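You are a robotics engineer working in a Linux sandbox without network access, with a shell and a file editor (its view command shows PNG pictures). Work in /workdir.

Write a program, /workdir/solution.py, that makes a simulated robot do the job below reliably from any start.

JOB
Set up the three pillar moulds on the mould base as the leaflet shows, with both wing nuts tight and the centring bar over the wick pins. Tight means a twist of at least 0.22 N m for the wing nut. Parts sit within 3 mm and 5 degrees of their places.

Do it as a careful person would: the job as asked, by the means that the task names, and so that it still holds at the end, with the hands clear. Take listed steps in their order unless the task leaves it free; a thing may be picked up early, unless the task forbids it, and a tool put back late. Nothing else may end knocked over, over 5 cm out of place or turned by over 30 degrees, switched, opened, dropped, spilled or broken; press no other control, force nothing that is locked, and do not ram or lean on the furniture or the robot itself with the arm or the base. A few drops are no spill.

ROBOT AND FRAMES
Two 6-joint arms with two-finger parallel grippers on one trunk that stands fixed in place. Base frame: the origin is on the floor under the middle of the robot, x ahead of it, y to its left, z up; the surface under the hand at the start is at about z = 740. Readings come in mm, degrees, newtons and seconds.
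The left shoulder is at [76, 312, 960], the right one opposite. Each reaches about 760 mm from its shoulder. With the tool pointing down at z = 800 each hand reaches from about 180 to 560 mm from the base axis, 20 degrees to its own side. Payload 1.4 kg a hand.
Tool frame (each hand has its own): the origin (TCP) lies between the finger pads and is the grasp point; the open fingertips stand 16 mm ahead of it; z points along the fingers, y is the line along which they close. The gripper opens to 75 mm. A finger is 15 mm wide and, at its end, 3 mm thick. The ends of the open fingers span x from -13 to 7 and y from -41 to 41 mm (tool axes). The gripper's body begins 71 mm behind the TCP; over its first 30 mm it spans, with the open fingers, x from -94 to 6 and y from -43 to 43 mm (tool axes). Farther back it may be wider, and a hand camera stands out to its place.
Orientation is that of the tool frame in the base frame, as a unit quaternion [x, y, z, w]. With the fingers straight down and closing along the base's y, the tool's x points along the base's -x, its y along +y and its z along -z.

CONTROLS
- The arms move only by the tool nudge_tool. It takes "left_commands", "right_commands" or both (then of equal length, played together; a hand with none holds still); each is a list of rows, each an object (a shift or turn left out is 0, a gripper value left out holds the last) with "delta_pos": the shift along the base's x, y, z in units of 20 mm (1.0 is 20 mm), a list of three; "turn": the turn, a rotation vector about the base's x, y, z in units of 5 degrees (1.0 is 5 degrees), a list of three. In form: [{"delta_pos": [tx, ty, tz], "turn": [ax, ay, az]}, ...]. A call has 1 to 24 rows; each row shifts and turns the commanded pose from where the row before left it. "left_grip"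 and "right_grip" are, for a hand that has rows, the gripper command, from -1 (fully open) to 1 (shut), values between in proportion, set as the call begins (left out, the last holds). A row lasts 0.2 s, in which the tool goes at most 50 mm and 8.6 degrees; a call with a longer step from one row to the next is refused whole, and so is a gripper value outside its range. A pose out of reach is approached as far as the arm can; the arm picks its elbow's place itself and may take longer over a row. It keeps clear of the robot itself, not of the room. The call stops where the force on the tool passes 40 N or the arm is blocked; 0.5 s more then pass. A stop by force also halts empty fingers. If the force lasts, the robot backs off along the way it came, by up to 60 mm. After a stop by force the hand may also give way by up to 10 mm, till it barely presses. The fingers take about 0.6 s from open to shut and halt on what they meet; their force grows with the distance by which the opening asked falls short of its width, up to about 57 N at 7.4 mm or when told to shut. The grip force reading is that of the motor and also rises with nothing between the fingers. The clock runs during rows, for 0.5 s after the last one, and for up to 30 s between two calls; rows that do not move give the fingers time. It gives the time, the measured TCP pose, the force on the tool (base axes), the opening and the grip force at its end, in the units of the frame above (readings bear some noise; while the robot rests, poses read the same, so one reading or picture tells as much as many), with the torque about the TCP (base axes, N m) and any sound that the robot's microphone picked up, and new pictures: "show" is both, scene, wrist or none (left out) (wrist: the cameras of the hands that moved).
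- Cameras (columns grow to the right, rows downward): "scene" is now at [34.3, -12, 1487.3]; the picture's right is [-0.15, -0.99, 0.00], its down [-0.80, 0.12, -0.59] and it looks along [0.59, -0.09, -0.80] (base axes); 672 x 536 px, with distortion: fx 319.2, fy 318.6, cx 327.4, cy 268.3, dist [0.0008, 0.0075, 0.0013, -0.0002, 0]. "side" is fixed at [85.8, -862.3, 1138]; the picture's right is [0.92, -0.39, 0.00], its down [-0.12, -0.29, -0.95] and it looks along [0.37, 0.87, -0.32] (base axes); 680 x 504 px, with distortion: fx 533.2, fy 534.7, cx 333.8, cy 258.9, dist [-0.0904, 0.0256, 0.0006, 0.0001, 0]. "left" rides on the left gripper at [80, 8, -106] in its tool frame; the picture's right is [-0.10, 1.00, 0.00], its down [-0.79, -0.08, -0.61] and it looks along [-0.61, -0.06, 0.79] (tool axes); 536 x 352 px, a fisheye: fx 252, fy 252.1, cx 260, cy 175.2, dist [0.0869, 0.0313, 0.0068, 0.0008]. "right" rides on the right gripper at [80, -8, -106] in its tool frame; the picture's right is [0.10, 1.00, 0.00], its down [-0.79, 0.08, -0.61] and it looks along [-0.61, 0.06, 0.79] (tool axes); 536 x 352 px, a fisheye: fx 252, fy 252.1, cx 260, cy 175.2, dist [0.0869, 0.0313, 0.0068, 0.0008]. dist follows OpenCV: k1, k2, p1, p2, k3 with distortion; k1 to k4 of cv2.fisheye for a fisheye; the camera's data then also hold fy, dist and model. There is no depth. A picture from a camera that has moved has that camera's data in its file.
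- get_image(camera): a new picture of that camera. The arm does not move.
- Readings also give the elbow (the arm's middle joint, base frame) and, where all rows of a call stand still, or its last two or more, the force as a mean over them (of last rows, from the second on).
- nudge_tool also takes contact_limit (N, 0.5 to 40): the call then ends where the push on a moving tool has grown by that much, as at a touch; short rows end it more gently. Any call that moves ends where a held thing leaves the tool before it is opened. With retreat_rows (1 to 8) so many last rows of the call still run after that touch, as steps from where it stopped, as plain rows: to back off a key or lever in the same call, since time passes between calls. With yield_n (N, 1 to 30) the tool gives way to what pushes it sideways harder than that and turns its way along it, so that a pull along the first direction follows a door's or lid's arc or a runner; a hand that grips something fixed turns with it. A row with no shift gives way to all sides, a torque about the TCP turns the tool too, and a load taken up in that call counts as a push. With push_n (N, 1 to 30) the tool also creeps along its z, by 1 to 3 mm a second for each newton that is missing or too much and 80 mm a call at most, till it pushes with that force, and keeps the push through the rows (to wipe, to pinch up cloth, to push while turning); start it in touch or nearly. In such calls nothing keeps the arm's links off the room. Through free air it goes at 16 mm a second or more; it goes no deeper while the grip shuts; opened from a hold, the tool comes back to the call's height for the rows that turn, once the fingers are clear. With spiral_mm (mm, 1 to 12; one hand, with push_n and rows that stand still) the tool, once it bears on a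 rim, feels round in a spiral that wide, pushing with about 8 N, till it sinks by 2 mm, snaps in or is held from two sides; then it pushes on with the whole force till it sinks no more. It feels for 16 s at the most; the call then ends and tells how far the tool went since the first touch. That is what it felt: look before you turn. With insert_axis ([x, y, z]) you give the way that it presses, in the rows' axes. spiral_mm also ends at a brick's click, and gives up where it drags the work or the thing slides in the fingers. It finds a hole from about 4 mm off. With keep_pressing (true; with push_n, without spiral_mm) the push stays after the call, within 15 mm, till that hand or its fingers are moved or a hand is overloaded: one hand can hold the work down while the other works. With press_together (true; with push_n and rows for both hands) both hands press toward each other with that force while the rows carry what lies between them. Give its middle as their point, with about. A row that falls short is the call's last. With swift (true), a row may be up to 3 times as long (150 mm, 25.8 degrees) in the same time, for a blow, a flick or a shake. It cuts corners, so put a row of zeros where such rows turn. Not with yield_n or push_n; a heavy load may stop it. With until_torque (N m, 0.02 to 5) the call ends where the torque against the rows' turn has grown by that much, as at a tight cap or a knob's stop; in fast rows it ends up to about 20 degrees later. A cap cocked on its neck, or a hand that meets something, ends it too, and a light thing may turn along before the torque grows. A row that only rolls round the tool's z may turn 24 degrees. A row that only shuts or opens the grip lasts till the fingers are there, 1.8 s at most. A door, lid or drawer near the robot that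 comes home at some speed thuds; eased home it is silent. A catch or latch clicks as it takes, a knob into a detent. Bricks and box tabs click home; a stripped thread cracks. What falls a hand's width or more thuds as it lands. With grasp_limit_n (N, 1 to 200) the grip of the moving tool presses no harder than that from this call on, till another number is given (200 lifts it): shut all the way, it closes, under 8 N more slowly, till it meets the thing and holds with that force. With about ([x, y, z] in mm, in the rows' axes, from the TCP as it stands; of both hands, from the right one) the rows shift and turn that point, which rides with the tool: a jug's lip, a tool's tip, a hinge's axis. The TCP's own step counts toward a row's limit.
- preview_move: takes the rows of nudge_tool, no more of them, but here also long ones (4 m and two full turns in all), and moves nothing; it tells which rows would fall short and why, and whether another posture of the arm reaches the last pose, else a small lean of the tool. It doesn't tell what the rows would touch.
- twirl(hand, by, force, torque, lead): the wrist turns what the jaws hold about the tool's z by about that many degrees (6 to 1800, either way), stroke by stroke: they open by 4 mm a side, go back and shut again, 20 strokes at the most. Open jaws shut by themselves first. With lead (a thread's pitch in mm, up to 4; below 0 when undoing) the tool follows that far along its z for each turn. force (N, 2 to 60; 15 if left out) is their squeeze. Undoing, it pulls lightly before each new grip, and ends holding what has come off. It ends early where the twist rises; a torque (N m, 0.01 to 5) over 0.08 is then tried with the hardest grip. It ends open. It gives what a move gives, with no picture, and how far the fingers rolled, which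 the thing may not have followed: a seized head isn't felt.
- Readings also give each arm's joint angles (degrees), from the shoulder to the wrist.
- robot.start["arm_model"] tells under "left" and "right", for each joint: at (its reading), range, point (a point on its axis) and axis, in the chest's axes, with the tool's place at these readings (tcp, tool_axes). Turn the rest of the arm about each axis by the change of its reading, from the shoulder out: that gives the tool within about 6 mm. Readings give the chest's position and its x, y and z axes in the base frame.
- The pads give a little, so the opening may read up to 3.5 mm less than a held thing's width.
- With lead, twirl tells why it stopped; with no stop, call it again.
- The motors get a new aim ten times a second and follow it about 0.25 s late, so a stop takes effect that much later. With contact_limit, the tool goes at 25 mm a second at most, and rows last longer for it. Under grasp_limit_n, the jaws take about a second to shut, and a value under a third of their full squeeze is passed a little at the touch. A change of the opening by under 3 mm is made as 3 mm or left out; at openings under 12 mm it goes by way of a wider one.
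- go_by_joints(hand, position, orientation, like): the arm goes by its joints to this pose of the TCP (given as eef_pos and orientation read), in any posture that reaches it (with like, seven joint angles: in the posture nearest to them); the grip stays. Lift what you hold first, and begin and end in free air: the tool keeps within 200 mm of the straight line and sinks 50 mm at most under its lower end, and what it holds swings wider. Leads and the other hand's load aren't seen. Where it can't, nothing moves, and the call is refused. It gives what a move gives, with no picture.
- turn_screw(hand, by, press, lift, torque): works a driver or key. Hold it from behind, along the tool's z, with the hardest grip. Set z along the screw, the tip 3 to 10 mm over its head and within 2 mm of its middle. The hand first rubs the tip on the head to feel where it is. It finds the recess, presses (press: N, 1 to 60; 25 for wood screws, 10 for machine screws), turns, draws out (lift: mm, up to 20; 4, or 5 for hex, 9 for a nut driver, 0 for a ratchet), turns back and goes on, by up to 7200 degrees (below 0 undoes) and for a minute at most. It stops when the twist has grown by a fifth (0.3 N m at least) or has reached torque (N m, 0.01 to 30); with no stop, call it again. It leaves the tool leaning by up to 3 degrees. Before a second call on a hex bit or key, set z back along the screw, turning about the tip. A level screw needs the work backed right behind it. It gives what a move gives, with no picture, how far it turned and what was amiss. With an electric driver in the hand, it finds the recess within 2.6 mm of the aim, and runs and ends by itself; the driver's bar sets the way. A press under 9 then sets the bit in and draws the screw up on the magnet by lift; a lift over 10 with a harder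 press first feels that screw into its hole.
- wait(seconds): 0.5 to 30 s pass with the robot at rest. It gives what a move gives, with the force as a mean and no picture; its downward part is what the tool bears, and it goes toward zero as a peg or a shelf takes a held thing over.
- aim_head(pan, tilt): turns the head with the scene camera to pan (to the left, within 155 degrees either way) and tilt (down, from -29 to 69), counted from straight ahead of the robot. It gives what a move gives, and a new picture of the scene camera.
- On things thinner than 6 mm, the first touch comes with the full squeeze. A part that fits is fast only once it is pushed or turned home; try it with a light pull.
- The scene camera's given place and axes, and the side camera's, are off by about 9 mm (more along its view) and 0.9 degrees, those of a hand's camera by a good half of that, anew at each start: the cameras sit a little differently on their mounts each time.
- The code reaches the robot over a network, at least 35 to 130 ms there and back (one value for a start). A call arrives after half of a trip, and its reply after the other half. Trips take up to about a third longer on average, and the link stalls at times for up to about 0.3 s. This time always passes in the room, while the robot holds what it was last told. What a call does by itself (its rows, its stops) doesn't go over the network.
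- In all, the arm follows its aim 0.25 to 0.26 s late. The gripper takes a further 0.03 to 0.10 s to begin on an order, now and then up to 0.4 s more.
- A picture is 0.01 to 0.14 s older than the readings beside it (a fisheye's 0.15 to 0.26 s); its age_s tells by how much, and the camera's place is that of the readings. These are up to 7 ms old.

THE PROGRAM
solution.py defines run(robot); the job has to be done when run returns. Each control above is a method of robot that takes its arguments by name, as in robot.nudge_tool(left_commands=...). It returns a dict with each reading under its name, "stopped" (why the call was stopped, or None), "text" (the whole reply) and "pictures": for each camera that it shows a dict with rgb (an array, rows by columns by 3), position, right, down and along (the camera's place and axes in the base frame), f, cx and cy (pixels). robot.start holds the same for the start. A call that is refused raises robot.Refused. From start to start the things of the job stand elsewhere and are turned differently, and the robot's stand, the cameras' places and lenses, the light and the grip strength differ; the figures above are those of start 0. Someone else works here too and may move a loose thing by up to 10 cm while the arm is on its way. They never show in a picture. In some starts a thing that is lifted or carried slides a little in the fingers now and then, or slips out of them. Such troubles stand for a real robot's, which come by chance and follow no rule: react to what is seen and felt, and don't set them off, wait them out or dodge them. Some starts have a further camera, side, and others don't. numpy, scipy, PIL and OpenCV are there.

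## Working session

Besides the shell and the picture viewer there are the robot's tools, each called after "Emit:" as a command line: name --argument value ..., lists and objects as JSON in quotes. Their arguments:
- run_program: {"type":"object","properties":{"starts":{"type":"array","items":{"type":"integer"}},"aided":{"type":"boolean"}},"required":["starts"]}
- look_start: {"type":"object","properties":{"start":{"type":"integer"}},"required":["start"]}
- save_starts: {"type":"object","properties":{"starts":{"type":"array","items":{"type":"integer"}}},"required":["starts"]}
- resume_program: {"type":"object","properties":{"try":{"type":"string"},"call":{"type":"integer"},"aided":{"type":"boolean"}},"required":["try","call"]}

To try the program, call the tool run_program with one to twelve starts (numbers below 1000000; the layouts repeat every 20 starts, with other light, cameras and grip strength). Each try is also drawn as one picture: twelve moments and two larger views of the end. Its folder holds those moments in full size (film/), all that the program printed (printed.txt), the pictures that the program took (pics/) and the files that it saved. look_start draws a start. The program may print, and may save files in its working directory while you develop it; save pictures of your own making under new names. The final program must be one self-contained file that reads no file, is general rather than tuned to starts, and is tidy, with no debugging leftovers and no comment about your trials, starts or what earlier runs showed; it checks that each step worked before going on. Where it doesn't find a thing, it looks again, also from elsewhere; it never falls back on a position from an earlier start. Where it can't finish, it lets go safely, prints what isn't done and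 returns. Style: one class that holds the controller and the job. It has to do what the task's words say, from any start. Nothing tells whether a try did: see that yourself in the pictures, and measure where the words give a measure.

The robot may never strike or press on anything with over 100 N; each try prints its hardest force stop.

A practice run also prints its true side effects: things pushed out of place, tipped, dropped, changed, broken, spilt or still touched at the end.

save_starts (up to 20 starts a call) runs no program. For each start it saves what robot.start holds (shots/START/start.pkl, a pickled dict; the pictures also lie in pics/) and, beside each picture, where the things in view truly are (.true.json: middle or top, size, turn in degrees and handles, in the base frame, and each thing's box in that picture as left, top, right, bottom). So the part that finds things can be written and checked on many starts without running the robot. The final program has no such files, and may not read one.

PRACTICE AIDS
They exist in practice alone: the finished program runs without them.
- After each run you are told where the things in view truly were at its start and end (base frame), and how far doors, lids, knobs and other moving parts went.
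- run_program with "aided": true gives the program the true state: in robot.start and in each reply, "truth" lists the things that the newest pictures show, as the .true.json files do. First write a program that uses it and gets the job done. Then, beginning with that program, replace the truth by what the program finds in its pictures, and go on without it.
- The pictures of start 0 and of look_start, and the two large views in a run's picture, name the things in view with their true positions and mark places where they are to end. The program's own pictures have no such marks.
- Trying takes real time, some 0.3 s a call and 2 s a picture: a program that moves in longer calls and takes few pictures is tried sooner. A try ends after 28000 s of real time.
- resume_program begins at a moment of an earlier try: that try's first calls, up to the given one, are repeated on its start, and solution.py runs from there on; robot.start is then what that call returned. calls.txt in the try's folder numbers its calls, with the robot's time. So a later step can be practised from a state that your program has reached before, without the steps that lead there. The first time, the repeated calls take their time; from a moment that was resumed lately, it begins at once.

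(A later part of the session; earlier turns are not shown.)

```bash
cd /workdir && cat src/vis.py src/kin.py
```

```text
from functools import lru_cache
from types import SimpleNamespace as Bag

import cv2
import numpy as np
from scipy.optimize import least_squares
from scipy.spatial import ConvexHull
from scipy.spatial.transform import Rotation

X, Y, Z = np.eye(3)
BRASSY = .56
CHANNELS = {None: [1, 1, 1, 0, 0], 'red': [0, 0, 0, 1, 0], 'brass': [0, 0, 0, 0, 1]}


def unit(v):
    v = np.asarray(v, float)
    return v / (np.linalg.norm(v, axis=-1, keepdims=True) + 1e-12)


def cross(a, b):
    """The cross product along the last axis; for small arrays much quicker than numpy's."""
    return a[..., [1, 2, 0]] * b[..., [2, 0, 1]] - a[..., [2, 0, 1]] * b[..., [1, 2, 0]]


def turn(v):
    """Rotation matrix of a rotation vector in degrees."""
    return cv2.Rodrigues(np.radians(np.asarray(v, float)))[0]


def turn_of(R):
    """Rotation vectors in degrees of one or many rotation matrices."""
    return np.degrees([cv2.Rodrigues(M)[0] for M in R.reshape(-1, 3, 3)]).reshape(R.shape[:-1])


def frame(p=(0, 0, 0), R=None):
    T = np.eye(4)
    T[:3, 3] = p
    if R is not None:
        T[:3, :3] = R
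    return T


def inv(T):
    return frame(-T[:3, 3] @ T[:3, :3], T[:3, :3].T)


def put(T, P):
    return np.asarray(P, float) @ T[:3, :3].T + T[:3, 3]


def moved(T, d):
    """T shifted by d[:3] and turned by d[3:] about its own origin, in outer axes."""
    return frame(T[:3, 3] + d[:3], turn(d[3:]) @ T[:3, :3])


def gap(A, B):
    """The d with moved(B, d) == A."""
    return np.concatenate([(A - B)[..., :3, 3], turn_of(A[..., :3, :3] @ B[..., :3, :3].swapaxes(-1, -2))], -1)


def spin(axis, degrees):
    """Rotation matrices about one axis for an array of angles."""
    x, y, z = axis
    K = np.array([[0, -z, y], [z, 0, -x], [-y, x, 0]])
    a = np.radians(degrees)[..., None, None]
    return np.eye(3) + np.sin(a) * K + (1 - np.cos(a)) * (K @ K)


def angle(axis, a, b):
    """The angle from a to b about the axis, in degrees."""
    return np.degrees(np.arctan2(cross(a, b) @ axis, (a * b).sum(-1) - (a @ axis) * (b @ axis)))


def wrap(degrees, period=360):
    return (degrees + period / 2) % period - period / 2


def frames(p, R):
    """An array of poses from arrays of places and axes."""
    T = np.zeros(np.broadcast_shapes(np.shape(p)[:-1], np.shape(R)[:-2]) + (4, 4))
    T[..., :3, :3], T[..., :3, 3], T[..., 3, 3] = R, p, 1
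    return T


def spread(*axes):
    """All combinations of the given values, one flat array for each axis."""
    return [a.ravel() for a in np.meshgrid(*(np.asarray(a, float) for a in axes), indexing='ij')]


def solid(points, sign=1, style='step', pitch=3.0, tint=None):
    """A convex body (sign 1) or cavity (sign -1) with sample points along its edges."""
    points = np.asarray(points, float)
    hull = ConvexHull(points)
    normals = hull.equations[:, :3]
    rows = []
    for i, face in enumerate(hull.simplices):
        for k, j in enumerate(hull.neighbors[i]):
            if j > i and normals[i] @ normals[j] < .99999:
                a, b = points[np.delete(face, k)]
                length = np.linalg.norm(b - a)
                n = max(1, round(length / pitch))
                rows += [np.r_[a + (b - a) * (s + .5) / n, (b - a) / length, normals[i], normals[j], length / n]
                         for s in range(n)]
    return Bag(sign=sign, style=style, tint=tint, planes=np.unique(hull.equations.round(5), axis=0), edges=np.array(rows),
               points=points[hull.vertices], centre=points.mean(0),
               reach=np.linalg.norm(points - points.mean(0), axis=1).max())


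def ring(r, z, x=0., n=None):
    a = np.linspace(0, 2 * np.pi, n or (48 if r > 12 else 24 if r > 3 else 16), endpoint=False)
    r = r / np.cos(a[1] / 2) ** .7
    return np.c_[x + r * np.cos(a), r * np.sin(a), z + 0 * a]


def rod(r, z0, z1, x=0., r1=None, **more):
    low = ring(r, z0, x)
    return solid(np.r_[low, ring(r1 or r, z1, x, len(low))], **more)


def box(xs, ys, zs, **more):
    return solid([(x, y, z) for x in xs for y in ys for z in zs], **more)


def depth_in(solids, P, D, start=.15, end=None):
    """How much material the rays P + t D pass for t from start to end."""
    total = np.zeros(len(P))
    end = np.full(len(P), 1e4) if end is None else end
    for s in solids:
        w = s.centre - P
        near = np.flatnonzero((w * w).sum(1) - (w * D).sum(1) ** 2 < s.reach ** 2)
        if len(near):
            rate = D[near] @ s.planes[:, :3].T
            t = -(P[near] @ s.planes[:, :3].T + s.planes[:, 3]) / np.where(abs(rate) < 1e-9, 1e-9, rate)
            t0 = np.maximum(np.where(rate <= -1e-9, t, -1e9).max(1), start)
            t1 = np.minimum(np.where(rate > -1e-9, t, 1e9).min(1), end[near])
            total[near] += s.sign * np.maximum(t1 - t0, 0)
    return total


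def make_view(pic, white=1.):
    """A picture with its camera, its colours divided by the camera's cast, and the channels in which edges are sought."""
    rgb = pic['rgb']
    axes = Rotation.from_matrix(np.array([pic['right'], pic['down'], pic['along']], float).T).as_matrix()
    v = Bag(rgb=rgb, T=frame(pic['position'], axes), f=(pic['f'], pic.get('fy', pic['f'])),
            c=(pic['cx'], pic['cy']), k=list(pic.get('dist', [0] * 5)),
            fish=pic.get('model') == 'fisheye', size=np.array(rgb.shape[1::-1]))
    v.smooth = cv2.GaussianBlur((rgb / white).astype(np.float32), (0, 0), .6)
    v.level = float(np.percentile(v.smooth[..., 1], 80))
    r, g, b = np.moveaxis(v.smooth, 2, 0) * (180 / v.level)
    v.channels = np.dstack([(r + g + b) / 3, 1.6 * (r - g), 1.1 * ((r + g) / 2 - b),
                            *(np.minimum(tint_map(v, tint), 1.1) * 120 for tint in ('red', 'brass'))])
    v.free = np.ones(rgb.shape[:2], np.uint8)
    return v


def tint_map(v, tint):
    """How well each pixel answers to a tint, from about 0 to about 1."""
    r, g, b = np.moveaxis(v.smooth, 2, 0)
    total = r + g + b + .15 * v.level
    if tint == 'brass':
        brass, glare = (np.minimum(r, g) - b) / total / .24, np.clip((v.rgb[..., 1].astype(np.float32) - 218) / 55, 0, 1)
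        patches = cv2.connectedComponents((brass + glare > BRASSY).astype(np.uint8))[1]
        share = np.bincount(patches.ravel(), (brass > BRASSY).ravel()) / np.maximum(np.bincount(patches.ravel()), 1)
        return brass + glare * (share > .1)[patches]
    return {'red': lambda: (r - g) / total / .33,
            'blue': lambda: (b - r) / total / .3,
            'wood': lambda: np.minimum((r - b) / total / .1, 3 - 4 * tint_map(v, 'red')),
            'grey': lambda: np.minimum(1.3 - (2 * g - r - b) / total / .03, 2 - abs(r - b) / total / .04),
            'gold': lambda: (tint_map(v, 'brass') - .5) / .2,
            'shade': lambda: 2 - g / v.level / .4}[tint]()


def lens(v, C):
    """Pixels of points given in the camera's frame."""
    k, (x, y, z) = v.k, np.moveaxis(C, -1, 0)
    if v.fish:
        r = np.sqrt(x * x + y * y) + 1e-9
        t = np.minimum(np.arctan2(r, z), 1.6)
        tt = t * t
        m = t * (1 + tt * (k[0] + tt * (k[1] + tt * (k[2] + tt * k[3])))) / r
        x, y = x * m, y * m
    else:
        x, y = np.clip([x, y] / np.maximum(z, 1), -2, 2)
        rr = x * x + y * y
        m = 1 + rr * (k[0] + rr * (k[1] + rr * k[4]))
        x, y = x * m + 2 * k[2] * x * y + k[3] * (rr + 2 * x * x), y * m + 2 * k[3] * x * y + k[2] * (rr + 2 * y * y)
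    return np.stack([x * v.f[0] + v.c[0], y * v.f[1] + v.c[1]], -1)


def pixel(v, P):
    return lens(v, put(inv(v.T), P))


def ray(v, uv):
    uv = np.asarray(uv, float)
    w = (uv - v.c) / v.f
    for _ in range(40):
        r = np.linalg.norm(w, axis=-1, keepdims=True) + 1e-9
        C = np.concatenate([w * np.sin(r) / r, np.cos(r)] if v.fish else [w, r * 0 + 1], -1)
        w = w + .5 * (uv - lens(v, C * 100)) / v.f
    return unit(C) @ v.T[:3, :3].T


def at_height(v, uv, z):
    d = ray(v, uv)
    return v.T[:3, 3] + d * ((z - v.T[2, 3]) / np.minimum(d[..., 2], -.05))[..., None]


def sample(image, uv):
    flat = uv.reshape(-1, 2).astype(np.float32)
    flat = np.r_[flat, np.zeros((-len(flat) % 512, 2), np.float32)].reshape(-1, 512, 2)
    out = cv2.remap(image, flat, None, cv2.INTER_LINEAR, borderMode=cv2.BORDER_REPLICATE)
    return out.reshape((-1,) + image.shape[2:])[:uv.size // 2].reshape(uv.shape[:-1] + image.shape[2:])


def edges_seen(v, shape, T, bodies):
    """The edge points of a shape at T that the view should show; of a tinted shape only its silhouette."""
    eye = put(inv(T), v.T[:3, 3])
    rows = []
    for s in shape:
        if s.style:
            e = s.edges
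            d = eye - e[:, :3]
            limb = (d * e[:, 6:9]).sum(1) * (d * e[:, 9:12]).sum(1) < 0
            sharp = (e[:, 6:9] * e[:, 9:12]).sum(1) < .8
            keep = limb if s.tint or s.style == 'limb' else sharp | (limb & (s.sign > 0))
            if s.style in ('line', 'top'):
                keep = e[:, 2] > s.points[:, 2].max() - .01
            e = e[keep]
            rows.append(np.c_[put(T, e[:, :3]), e[:, 3:6] @ T[:3, :3].T, e[:, 12], np.tile([s.style == 'line', *CHANNELS[s.tint]], (len(e), 1))])
    e = np.concatenate(rows)
    uv = pixel(v, e[:, :3])
    ok = ((uv > 3) & (uv < v.size - 4)).all(1)
    ok[ok] = v.free[tuple(uv[ok, ::-1].round().astype(int).T)] > 0
    for body, at in bodies:
        Q = put(inv(at), e[ok, :3])
        D = put(inv(at), v.T[:3, 3]) - Q
        start = -300 if body is shape and shape[0].tint else .15
        ok[ok] = depth_in(body, Q, unit(D), start, np.linalg.norm(D, axis=1)) < .3
    return e[ok]


def outline(v, shape, T, others=(), mates=()):
    """What the view should show of a shape at T and of the mates that are fixed to it, with the others in the way."""
    bodies = [(shape, T), *((mate, T @ at) for mate, at in mates)]
    e = np.concatenate([edges_seen(v, *body, [*bodies, *others]) for body in bodies])
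    uv = pixel(v, e[:, :3])
    along = pixel(v, e[:, :3] + .1 * e[:, 3:6]) - uv
    return Bag(P=put(inv(T), e[:, :3]), uv=uv, normal=unit(along[:, ::-1] * [1, -1]), line=e[:, 7] > 0, channels=e[:, 8:],
               span=np.minimum(np.linalg.norm(along, axis=1) * 10 * e[:, 6], 6))


def profiles(v, o, reach):
    """Edge strength across each outline point, every half pixel."""
    s = np.arange(-2 * reach - 3, 2 * reach + 3.1) / 2
    along = o.normal[:, ::-1] * [1, -1]
    uv = o.uv[:, None, None] + o.normal[:, None, None] * s[:, None, None] + along[:, None, None] * np.c_[[-1, 0, 1]]
    I = sample(v.channels, uv).mean(2) * o.channels[:, None]
    step = np.linalg.norm(I[:, 4:-2] - I[:, 2:-4], axis=2)
    dip = np.maximum(np.minimum(I[:, 6:, 0], I[:, :-6, 0]) - I[:, 3:-3, 0], 0)
    dip = np.where(dip > 0, (I[:, 6:, 0] + I[:, :-6, 0]) / 2 - I[:, 3:-3, 0], 0)
    return s[3:-3], np.where(o.line[:, None], dip, step)


def match(v, o, reach):
    """The nearest clear edge across each outline point: its offset in pixels and its weight."""
    s, g = profiles(v, o, reach)
    mid, before, after = g[:, 1:-1], g[:, :-2], g[:, 2:]
    worth = (mid >= before) * (mid > after) * mid / (mid + 12) * np.exp(-(s[1:-1] / reach) ** 2)
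    i = np.arange(len(g)), worth.argmax(1)
    offset = s[1:-1][i[1]] + .25 * (after[i] - before[i]) / np.maximum(2 * mid[i] - before[i] - after[i], 1e-3)
    weight = (worth[i] > 0) * mid[i] ** 2 / (mid[i] ** 2 + 36)
    return np.clip(offset, -reach, reach), weight


def fit(views, shape, T, doubt, others=(), reaches=(5, 3, 2, 2), prior=None, slack=.01, mates=()):
    """Move the shape till its edges lie on those in the views.

    doubt is how far (mm, degrees) the prior may be off; each view may be shifted by about slack mm."""
    prior = T if prior is None else prior
    n = 6 + 2 * len(views)
    stiff = np.diag([0] * 6 + [(np.linalg.norm(v.T[:3, 3] - T[:3, 3]) / v.f[0] / slack) ** 2 for v in views for _ in 'uv'])
    stiff[:6, :6] = np.diag(1 / np.array(doubt, float) ** 2) if np.ndim(doubt) == 1 else np.linalg.inv(doubt)
    shifts = np.zeros((len(views), 2))
    for reach in reaches:
        rows, misses, weights, spans = [], [], [], []
        for i, v in enumerate(views):
            o = outline(v, shape, T, others, mates)
            if len(o.P) > 5:
                A = np.zeros((len(o.P), n))
                A[:, :6] = np.transpose([((pixel(v, put(moved(T, d), o.P)) - o.uv) * o.normal).sum(1) * 20
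                                         for d in np.eye(6) / 20])
                A[:, 6 + 2 * i:8 + 2 * i] = o.normal
                o.uv = o.uv + shifts[i]
                offset, weight = match(v, o, reach)
                rows, misses, weights, spans = rows + [A], misses + [-offset], weights + [weight], spans + [o.span]
        if not rows:
            return Bag(T=T, score=0., seen=0., info=stiff[:6, :6])
        A, r, weight, span = map(np.concatenate, (rows, misses, weights, spans))
        d = np.zeros(n)
        for soft in (reach / 2, reach / 3, reach / 4, reach / 5):
            w = .5 * weight * span / (1 + ((r + A @ d) / soft) ** 2)
            info = A.T @ (A * w[:, None]) + stiff
            d = -np.linalg.solve(info, A.T @ (w * r) + stiff @ np.r_[gap(T, prior), shifts.ravel()])
        T, shifts = moved(T, d[:6]), shifts + d[6:].reshape(-1, 2)
    return Bag(T=T, score=(weight * span) @ np.exp(-(r + A @ d) ** 2) / span.sum(), seen=span.sum(),
               info=np.linalg.inv(np.linalg.inv(info)[:6, :6]))


def grain(image):
    """Edge direction as a doubled-angle vector that saturates with contrast."""
    gx, gy = (cv2.Sobel(image, -1, *d).reshape(image.shape[:2] + (-1,)) / 8 for d in ((1, 0), (0, 1)))
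    return np.dstack([(gx * gx - gy * gy).sum(2), 2 * (gx * gy).sum(2)]) / ((gx * gx + gy * gy).sum(2) + 30)[..., None]


def slide(views, shape, T, reach, others=(), mates=(), turns=(0,), level=False):
    """Try shifts within reach pixels, across the line of sight or on the level; gives the pose that the views bear out best."""
    outlines = [outline(v, shape, T, others, mates) for v in views]
    P = np.concatenate([o.P for o in outlines])
    if len(P) < 6:
        return T
    middle, last = put(T, P).mean(0), views[-1]
    axis = Z if level else unit(middle - last.T[:3, 3])
    across = unit(np.cross(axis, X if level else last.T[:3, 1]))
    a, b, spins = spread(*[np.arange(-reach, reach + .1, 1.5)] * 2, turns)
    R = spin(axis, spins)
    shifts = (np.outer(a, across) + np.outer(b, np.cross(axis, across))) * np.linalg.norm(middle - last.T[:3, 3]) / last.f[0]
    poses, votes = frames(middle + shifts - R @ middle, R) @ T, 0
    stride = 1 + len(P) // 400
    for v, o in zip(views, outlines):
        if len(o.P):
            if not hasattr(v, 'grain'):
                v.grain = cv2.GaussianBlur(grain(v.channels[..., :3]) * v.free[..., None], (0, 0), 1.2)
            doubled = np.c_[o.normal[:, 0] ** 2 - o.normal[:, 1] ** 2, 2 * o.normal.prod(1)] * o.span[:, None]
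            points = np.insert(o.P, 3, 1, axis=1)[::stride].astype(np.float32)
            batches = np.array_split((inv(v.T) @ poses)[:, :3].swapaxes(1, 2).astype(np.float32), 1 + len(poses) // 400)
            votes = votes + np.concatenate([sample(v.grain, lens(v, points @ B)).reshape(len(B), -1) @ doubled[::stride].ravel()
                                            for B in batches])
    return poses[np.argmax(votes * (1 - .15 * (a * a + b * b) / reach ** 2))]
from vis import *
#--
JOINTS = [0, 1, 3, 4, 5, 6]
STIFFNESS = np.radians([80, 80, 80, 10, 10, 10]) * 1000
SAG = np.array([0, .03, .03, .3, .75, .5])
FOLDED = [-28, 123, 82, 90]


def reading(reply, side):
    return frame(reply[side + '_eef_pos'], Rotation.from_quat(reply[side + '_orientation']).as_matrix())


def make_arm(start, side):
    model = start['arm_model'][side]
    chest = frame(start['chest position'], np.array(start['chest axes']).T)
    arm = Bag(side=side, at=np.array(model['at'])[JOINTS], limits=np.array(model['range'])[JOINTS],
              points=put(chest, model['point'])[JOINTS], axes=unit(model['axis'])[JOINTS] @ chest[:3, :3].T,
              home=chest @ frame(model['tcp'], Rotation.from_matrix(np.array(model['tool_axes']).T).as_matrix()))
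    arm.wrist = arm.points[5] + arm.axes[5] * ((arm.points[4] - arm.points[5]) @ arm.axes[5])
    arm.parked = np.array([0 if side == 'left' else -60, *FOLDED, 0.])
    return arm


def links(arm, q):
    """How far each of the six links has moved from its place in the arm's model; q may be an array of postures."""
    q = np.asarray(q, float)
    out = np.zeros((6,) + q.shape[:-1] + (4, 4))
    out[..., 3, 3] = 1
    for i, (point, axis) in enumerate(zip(arm.points, arm.axes)):
        R = spin(axis, q[..., i] - arm.at[i])
        out[i, ..., :3, :3], out[i, ..., :3, 3] = R, point - R @ point
        if i:
            out[i] = out[i - 1] @ out[i]
    return out


def forward(arm, q):
    return links(arm, q)[5] @ arm.home


def inverse(arm, T):
    """The elbow-up joint angles for one or many tool poses; the elbow is straight where the arm is too short."""
    up, pitch, _, _, swing, roll = arm.axes
    foot, shoulder, elbow, forearm = arm.points[:4]

    def apply(R, v):
        return (R @ v[..., None])[..., 0]
    G = T @ inv(arm.home)
    wrist = G[..., :3, :3] @ arm.wrist + G[..., :3, 3] - foot
    outward = np.cross(up, pitch) * np.sign(np.cross(up, pitch) @ (arm.wrist - foot))
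    q1 = angle(up, outward, wrist)
    R = spin(up, -q1) @ G[..., :3, :3]
    lean = angle(pitch, roll, R @ roll)
    R = spin(pitch, -lean) @ R
    q5 = angle(swing, roll, R @ roll)
    q6 = angle(roll, swing, spin(swing, -q5) @ R @ swing)
    span = apply(spin(up, -q1), wrist) + foot - spin(pitch, lean) @ (arm.wrist - forearm) - shoulder
    upper, lower = elbow - shoulder, forearm - elbow
    a, b = np.linalg.norm(upper), np.linalg.norm(lower)
    cos = ((span * span).sum(-1) - a * a - b * b) / (2 * a * b)
    bend = angle(pitch, upper, lower)
    q3 = np.sign(bend) * np.degrees(np.arccos(np.clip(cos, -1, 1))) - bend
    q2 = angle(pitch, upper + spin(pitch, q3) @ lower, span)
    middle = arm.limits.mean(1)
    return middle + wrap(arm.at + np.stack([q1, q2, q3, lean - q2 - q3, q5, q6], -1) - middle)


def gravity(arm, q):
    """The torque (N m) of the arm's own weight at each joint."""
    L = links(arm, q)
    p = arm.points
    masses = [(1, .6, (p[1] + p[2]) / 2), (1, .7, p[2]), (2, .5, (p[2] + p[3]) / 2), (2, .4, p[3]), (3, .4, p[4]),
              (4, .4, p[5]), (5, .7, put(arm.home, [-35, 0, -85]))]
    torque = np.zeros(np.shape(q))
    for i in range(1, 6):
        lever = sum(kg * (L[k] @ [*at, 1] - L[i] @ [*p[i], 1]) for k, kg, at in masses if k >= i)[..., :3]
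        torque[..., i] = (cross(lever, -.0098 * Z) * (L[i][..., :3, :3] @ arm.axes[i])).sum(-1)
    return torque


def strain(arm, q, point, force):
    """How far the joints' aims must lie beyond the joints for the arm to push on a point with a force."""
    L = links(arm, q)
    levers = point - np.einsum('nij,nj->ni', L[:, :3], np.c_[arm.points, np.ones(6)])
    return (np.cross(levers, force) * np.einsum('nij,nj->ni', L[:, :3, :3], arm.axes)).sum(1) / STIFFNESS


def set_errors(arm, errors):
    """Take on the errors of the camera's mount, the joints' zeros, their sag and the arm's foot."""
    mount, arm.offset, sag, foot = errors
    arm.mount = arm.given @ frame(mount[:3], turn(mount[3:]))
    arm.sag = SAG + sag
    arm.foot = arm.stand = frame(arm.points[0] + foot[:3], turn(foot[3:] - .9 * Y)) @ frame(-arm.points[0])


def carried(arm, q, play=0):
    """Where the tool truly is at these joint readings."""
    return arm.foot @ forward(arm, q + play + arm.offset + arm.sag * gravity(arm, q))


def joints(arm, T):
    """The joint readings at which the tool truly is at these poses."""
    q = inverse(arm, inv(arm.foot) @ T)
    return q - arm.offset - arm.sag * gravity(arm, q)


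def between(A, B, step=30., degrees=6.):
    """Poses on the straight way from A to B, without A."""
    d = gap(B, A)
    n = int(max(np.linalg.norm(d[:3]) / step, np.linalg.norm(d[3:]) / degrees)) + 1
    return np.array([moved(A, d * (i + 1) / n) for i in range(n)])


def pointing(azimuth, tilt=0., roll=0.):
    """Tool axes that point down, leaning toward the azimuth by tilt and rolled about the tool's own z."""
    return spin(Z, azimuth) @ spin(Y, 180 - np.asarray(tilt, float)) @ spin(Z, roll)


def room(arm, q):
    """How many degrees the postures keep from the joints' limits, from a stretched elbow and from the other arm."""
    limits = arm.limits + [[0, 0], [0, 0], [26, -18], [0, 0], [15, -15], [0, 0]]
    apart = np.linalg.norm(forward(arm, q)[..., None, :2, 3] - arm.neighbour, axis=-1)
    return np.concatenate([q - limits[:, 0], limits[:, 1] - q, (apart - 200) / 4], -1).min(-1)


@lru_cache
def hand_balls(opening):
    """Balls (x, y, z, radius) in the tool frame that fill the hand, the more amply the farther from its tips."""
    balls = []
    for z in (14.5, 11, 7, 2, -4, -11, -19, -28, -38, -48):
        r = np.interp(z, [-48, -36, -11, 16], [12.5, 9, 3.8, 1.4])
        back = np.interp(z, [-45, -38, -24, 0, 16], [-97, -70, -42, -21, -7.6])
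        for x in np.linspace(back + r, 6.5 - r, int((6.5 - back) / max(1.8 * r, 4)) + 1):
            balls += [(x, side * (opening / 2 + r), z, r) for side in (-1, 1)]
    balls += [(x, y, -60, 15) for x in (-82, -58, -33, -8) for y in (-32, -11, 11, 32)]
    balls += [(x, y, -84, 15) for x in (-82, -45, -8) for y in (-30, 0, 30)]
    balls += [(-44, 0, z, 32) for z in (-110, -140, -170)] + [(85, 0, -117, 26), (50, 0, -120, 14), (15, 0, -120, 16)]
    balls = np.array(balls, float)
    balls[:, 3] += .03 * (14.5 - balls[:, 2])
    return balls


def distance(thing, P):
    """Signed distance of points from a thing's blocks (middle, half sizes, whether round about z)."""
    Q = (P - thing.T[:3, 3]) @ (thing.T[:3, :3] @ thing.slope)
    least = np.full(Q.shape[:-1], 1e3)
    for block in thing.blocks:
        d = abs(Q - block[:3])
        if block[6]:
            d[..., 0], d[..., 1] = np.hypot(d[..., 0], d[..., 1]), -1e3
        d -= block[3:6]
        least = np.minimum(least, np.linalg.norm(np.maximum(d, 0), axis=-1) + np.minimum(d.max(-1), 0))
    return least
```

```bash
cd /workdir && cat src/shapes.py src/seek.py
```

```text
from kin import *
#--
TABLE, BOARD = 740., 749.
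SIZES = {'large': (60, 28.5), 'medium': (0, 24.5), 'small': (-60, 20.5)}
HOLES = np.array([x * X for x, _ in SIZES.values()])
POST, DECK, FLOOR, SHOULDER, STUD = 106., 20., 18.5, 101.8, 116.
SEAL_FLOOR, PIN_FOOT, PITCH = 22.5, 5., 1.25
ROUND = frames(np.zeros(3), spin(Z, np.arange(0, 360, 15)))
PIN_TIP = [rod(2, -22, 0, pitch=1.5)]


def block(xs, ys, zs):
    return [np.mean(xs), np.mean(ys), np.mean(zs), np.ptp(xs) / 2, np.ptp(ys) / 2, np.ptp(zs) / 2, 0]


def drum(r, z0, z1, x=0.):
    return [x, 0, (z0 + z1) / 2, r, r, (z1 - z0) / 2, 1]


def make_thing(kind, shape, blocks, **more):
    return Bag(**{'kind': kind, 'name': kind, 'slope': np.eye(3), 'shape': shape, 'blocks': np.array(blocks, float), 'T': None,
                  'grasps': [], 'seated': False, 'tried': [], 'phantoms': [], 'pinches': [], 'flat': False, 'footprint': None, 'sure': .6, 'push': 4, 'shake': 3, 'leans': [0], 'give': [1.2, .3, 1.2, .7, 1.5, .7], **more})


def grasp(at, tilt, width, yaw=0., pad=(-2, 0, 5), cost=0.):
    """A way to hold a part: the pads' point lies at a point of the part, the tool leans about its closing line."""
    R = pointing(yaw, tilt)
    return Bag(T=frame(at - R @ pad, R), pad=np.array(pad, float), width=width, gape=16, touch=False, rough=False,
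               twist=frame(), cost=cost + ((tilt - 8) / 25) ** 2)


def tip_grasp(at, tilt, width, yaw=0., cost=0., middle=False):
    """A grasp with the very tips, whose lowest corner comes down to the point's height."""
    x = np.interp(tilt, [-40, 0, 40], [-7, -2.5, 3] if middle else [-6.5, -1, 5.5])
    lift = max((6.5 - x) * np.sin(np.radians(tilt)), (-7.6 - x) * np.sin(np.radians(tilt)))
    return grasp(at + Z * lift, tilt, width, yaw, (x, 0, 16), cost)


def corners(part):
    return np.concatenate([s.points for s in part.shape if s.sign > 0])


def middle_of(part, T):
    return put(T, Z * np.ptp(corners(part)[:, 2]) / 2)


def resting(part, R):
    """The pose of a part that rests on the origin, turned by R."""
    T = frame(R=R)
    points = put(T, corners(part))
    return frame(-np.r_[(points.min(0) + points.max(0))[:2] / 2, points[:, 2].min()]) @ T


def screwed(axis, degrees):
    """The motions of a nut that is screwed down by these angles on an upright stud through a point."""
    degrees = np.asarray(degrees, float)
    R = spin(Z, -degrees)
    return frames(axis - R @ axis - np.multiply.outer(degrees / 360 * PITCH, Z), R)


def make_base():
    shape = [box((-120, 120), (-41.8, 41.8), (0, DECK))]
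    blocks = [block((-120, 120), (-42, 42), (0, DECK))]
    for x, r in SIZES.values():
        shape += [rod(r + 1.1, 16.75, DECK, x, sign=-1, style=None), rod(r + 1.1, 18.74, 18.75, x, sign=0, style='line'),
                  rod(2.3, 6, 16.75, x, sign=-1, style='top')]
    for x in (-POST, POST):
        shape += [rod(8.75, DECK, SHOULDER, x), rod(3.8, SHOULDER, 113.5, x)]
        blocks += [drum(9, DECK, SHOULDER, x), drum(4, SHOULDER, STUD, x)]
    return make_thing('base', shape, blocks, looks=[(0, 14, 'grey', range(0, 180, 4))])


def make_board(name, *ledges):
    sides = [((-130, 130), (-110, 110), (0, 9)), *ledges]
    return make_thing('board', [box(*s, pitch=6) for s in sides], [block(xs, ys, (0, zs[1])) for xs, ys, zs in sides], name=name,
                      looks=[(0, 5, 'wood', range(-15, 16, 3))])


def make_leaflet():
    sheet = solid([(x + t, y, z) for x, z in ((0, 0), (147, 258)) for t in (0, 2) for y in (-210, 210)], pitch=8, style='limb')
    return make_thing('leaflet', [sheet], [block((-6, 200), (-215, 215), (-10, 305))], slope=turn(29.7 * Y), footprint=[(x, y) for x in (0, 60) for y in (-212, 212)],
                      looks=[(0, -4, 'grey', range(-24, 25, 3))])


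def make_tray():
    return make_thing('tray', [box((-152, 152), (-104, 104), (0, 48), pitch=8)], [block((-160, 160), (-112, 112), (0, 58))],
                      footprint=ring(1, 0)[:, :2] * [130, 90], looks=[(0, 30, 'red', [0])], sure=.45)


def make_seal(size):
    x, r = SIZES[size]
    shape = [rod(r, 0, 13, tint='red'), rod(2.4, 0, 4, sign=-1, style=None), rod(r - 3.2, 4, 13, sign=-1, style=None)]
    grasps = [tip_grasp(np.array([0, side * (r - 1.6), 6.]), tilt, 3, middle=True) for side in (-1, 1) for tilt in (-24, -12, 0, 12, 24, 36, 46)]
    return make_thing('seal', shape, [drum(r, 0, 13)], name=size + ' seal', home=frame([x, 0, FLOOR]), same=ROUND,
                      pinches=[([(0, 0, 6)] * 2, Y, 2 * r)], grasps=grasps, rise=7, mouth=1.5, force=20, give=[2.5, .4, 1.2, 2, 2, .5], looks=[(0, 13, 'red', [0])])


def make_pin(size):
    shape = [rod(2, 0, 126)]
    grasps = [grasp(Z * z, tilt, 4, cost=(z - 70) / 8) for tilt in range(6, 67, 10) for z in (70, 85, 100)]
    grasps += [grasp(Z * 120, tilt, 4, pad=(-2, 0, 10), cost=20) for tilt in range(0, 61, 15)]
    lying = frame(R=turn(Y * 90))
    for tilt in (-45, -33, -22, 0):
        g = tip_grasp(put(lying, Z * 85) - 2 * Z, tilt, 4, 180, cost=16)
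        g.T, g.touch = inv(lying) @ g.T, True
        grasps.append(g)
    return make_thing('pin', shape, [drum(2, 0, 126)], name=size + ' wick pin', home=frame([SIZES[size][0], 0, PIN_FOOT]),
                      pinches=[([Z * 30, Z * 96], Y, 4)], flat=True, same=np.r_[ROUND, ROUND @ frame(Z * 126, turn(X * 180))], grasps=grasps, rise=31, mouth=17.5, force=200, push=22, leans=[0, 90],
                      looks=[(90, 2, 'grey', range(0, 180, 3))])


def make_tube(size):
    x, r = SIZES[size]
    shape = [rod(r - 3.55, 0, 80, style='limb'), rod(r - 5.05, 0, 80, sign=-1)]
    same = np.r_[ROUND, ROUND @ frame(Z * 80, turn(X * 180))]
    return make_thing('tube', shape, [drum(r - 4, 0, 77)], name=size + ' tube', home=frame([x, 0, SEAL_FLOOR]), same=same,
                      pinches=[([Z * 8, Z * 72], Y, 2 * r - 8)], grasps=[grasp(Z * 67, tilt, 2 * r - 8) for tilt in range(-48, 85, 12)], rise=122, mouth=9, force=15, shake=5, leans=[0, 90],
                      looks=[(0, 84, 'shade', [0]), (90, r - 6, 'grey', range(0, 180, 10)), (50, 35, 'grey', range(0, 360, 20))])


def make_plate():
    shape = [box((-118, 118), (-28, 28), (0, 6))]
    shape += [rod(r - 6.5, 0, 6, x, sign=-1) for x, r in SIZES.values()]
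    shape += [rod(4.5, 0, 6, x, sign=-1) for x in (-POST, POST)]
    grasps = [tip_grasp(np.array([x, 0, -4.]), tilt, 56, yaw, cost=12 + (x / 25) ** 2)
              for x in (-25, 0, 25) for tilt in (-15, 0, 15, 30) for yaw in (0, 180)]
    grasps += [tip_grasp(np.array([27.85, 0, 0]), tilt, 23, yaw, middle=True) for tilt in (-12, 0, 12, 24) for yaw in (90, 270)]
    return make_thing('plate', shape, [block((-118, 118), (-28, 28), (0, 6))], name='clamp plate',
                      home=frame(Z * SHOULDER), same=np.array([np.eye(4), frame(Z * 6, turn(X * 180))]), pinches=[([(-100, 0, 3), (100, 0, 3)], Y, 56)], flat=True, grasps=grasps, rise=42, mouth=14, force=40, shake=5,
                      looks=[(0, 18, 'blue', range(0, 180, 3))])


def make_bar():
    shape = [box((-76, 76), (-8, 8), (0, 12), pitch=2)]
    for x, _ in SIZES.values():
        shape += [rod(2.4, 9.4, 12, x, r1=4.5, sign=-1, style='top'), rod(2.4, 0, 9.4, x, sign=-1, style=None)]
    grasps = [tip_grasp(np.array([x, 0, 2.5]), tilt, 16, cost=(x / 40) ** 2) for x in (-30, 0, 30) for tilt in (-15, 0, 15, 30, 42)]
    return make_thing('bar', shape, [block((-76, 76), (-8, 8), (0, 12))], name='centring bar',
                      home=frame(Z * (SHOULDER + 6)), same=ROUND[::12], pinches=[([(-68, 0, 6), (68, 0, 6)], Y, 16)], grasps=grasps, rise=36, force=200, give=[1.5, .3, 1.2, .7, 5, .7],
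                      looks=[(0, z, 'wood', range(0, 180, 3)) for z in (10, 24)])


def make_nut(x):
    wing = [(7.35, .2), (14.5, 5.2), (19.3, 12), (18.7, 18.6), (12.7, 19.8), (7.8, 17.3), (5.3, 9.6)]
    shape = [solid(np.r_[ring(7.35, .1, n=24), ring(6, 10, n=24)], tint='brass', pitch=1.5)]
    shape += [solid([(side * a, y, z) for a, z in wing for y in (-1.4, 1.4)], tint='brass', pitch=1.5) for side in (-1, 1)]
    grasps = [tip_grasp(Z * 7., tilt, 39, 90) for tilt in (-12, 0, 15, 27, 38, 48, 56)]
    grasps += [tip_grasp(Z * 3., tilt, 14, cost=8, middle=True) for tilt in (0, 15, 27, 38, 48)]
    for side in (-1, 1):
        rest = frame(R=turn(X * 116 * side))
        for tilt in (-35, -30, -15, 0, 15, 30, 42, 47):
            g = tip_grasp(put(rest, Z * 15) - 3 * Z, tilt, 39, 90)
            g.T, g.touch, g.cost = inv(rest) @ g.T, True, g.cost / 3
            grasps.append(g)
    return make_thing('nut', shape, [drum(7.5, 0, 10), block((-19.7, 19.7), (-1.5, 1.5), (3, 20))],
                      name='wing nut', home=frame([x, 0, STUD]), same=ROUND[::12], pinches=[([Z * 13, Z * 16], X, 39), ([Z * 8] * 2, Z, 19), ([Z * 4] * 2, Y, 14)], flat=True, grasps=grasps, rise=12, mouth=1, force=25, tight=False, leans=[0, 116],
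                      footprint=ring(12, 0)[:, :2], sure=.35, looks=[(0, 8, 'gold', [0])])
from shapes import *
#--
CELL = 2.
GROUND = np.dstack(np.meshgrid(np.arange(150, 900, CELL), np.arange(-820, 640, CELL)))


def colour_cast(pic):
    """The camera's colour cast, judged by the table top, which is the greenest wide thing in sight."""
    v = make_view(pic)
    uv = pixel(v, np.insert(GROUND[::5, ::5].reshape(-1, 2), 2, TABLE, axis=1))
    colours = sample(cv2.blur(v.rgb.astype(np.float32), (5, 5)), uv[((uv > 3) & (uv < v.size - 4)).all(1)])
    colours = colours[(colours.max(1) > 70) & (colours.max(1) < 245)]
    colours /= colours.sum(1, keepdims=True)
    order = np.argsort(colours[:, 1] - colours[:, 0])
    return np.median(colours[order[len(order) * 7 // 10:]], 0) / [.322, .347, .331]


def chart(views, z, tint):
    """The views laid on the level z and merged into one map of a tint and of the edges' direction."""
    P = np.insert(GROUND, 2, z, axis=2)
    total, weights = 0, .05
    for v in views:
        uv = pixel(v, P)
        sight = v.T[:3, 3] - P
        weight = sample(np.pad(v.free[2:-2, 2:-2], 2), uv) * np.clip(400 * sight[..., 2] / (sight * sight).sum(2), 0, 1) ** 2
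        total = total + np.dstack([sample(tint_map(v, tint).clip(0, 1), uv), grain(sample(v.channels[..., :3], uv))]) * weight[..., None]
        weights = weights + weight[..., None]
    field = (total / weights).astype(np.float32)
    if tint in ('red', 'gold'):
        field[..., 1:] *= np.minimum(2 * cv2.dilate(field[..., 0], np.ones((9, 9))), 1)[..., None]
    return field


def matches(field, footprint, yaws, zone, count):
    """The places in a zone, with their turns, at which a footprint fits a chart best."""
    half = int(np.linalg.norm(footprint, axis=1).max() / CELL) + 8
    scores = []
    for yaw in yaws:
        mask = np.zeros((2 * half + 1,) * 2, np.uint8)
        corners = (footprint @ spin(Z, yaw)[:2, :2].T / CELL + half) * 16
        cv2.fillConvexPoly(mask, cv2.convexHull(corners.astype(np.int32)), 255, cv2.LINE_AA, 4)
        band = cv2.dilate(mask, cv2.getStructuringElement(cv2.MORPH_ELLIPSE, (13, 13))) - mask
        edges = grain(cv2.GaussianBlur(mask / 4., (0, 0), .8))
        kernel = np.dstack([mask / mask.sum() - .7 * band / band.sum(), edges * 2 / np.linalg.norm(edges, axis=2).sum()])
        scores.append(sum(cv2.filter2D(field[..., i], -1, kernel[..., i], borderType=cv2.BORDER_CONSTANT) for i in range(3)))
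    best, turns = np.max(scores, 0), np.argmax(scores, 0)
    peaks = np.argwhere(zone & (best > .25) & (best == cv2.dilate(best, np.ones((11, 11)))))
    peaks = peaks[np.argsort(-best[tuple(peaks.T)])[:count]]
    return [(best[i, j], frame([*GROUND[i, j], 0], spin(Z, yaws[turns[i, j]]))) for i, j in peaks]
```

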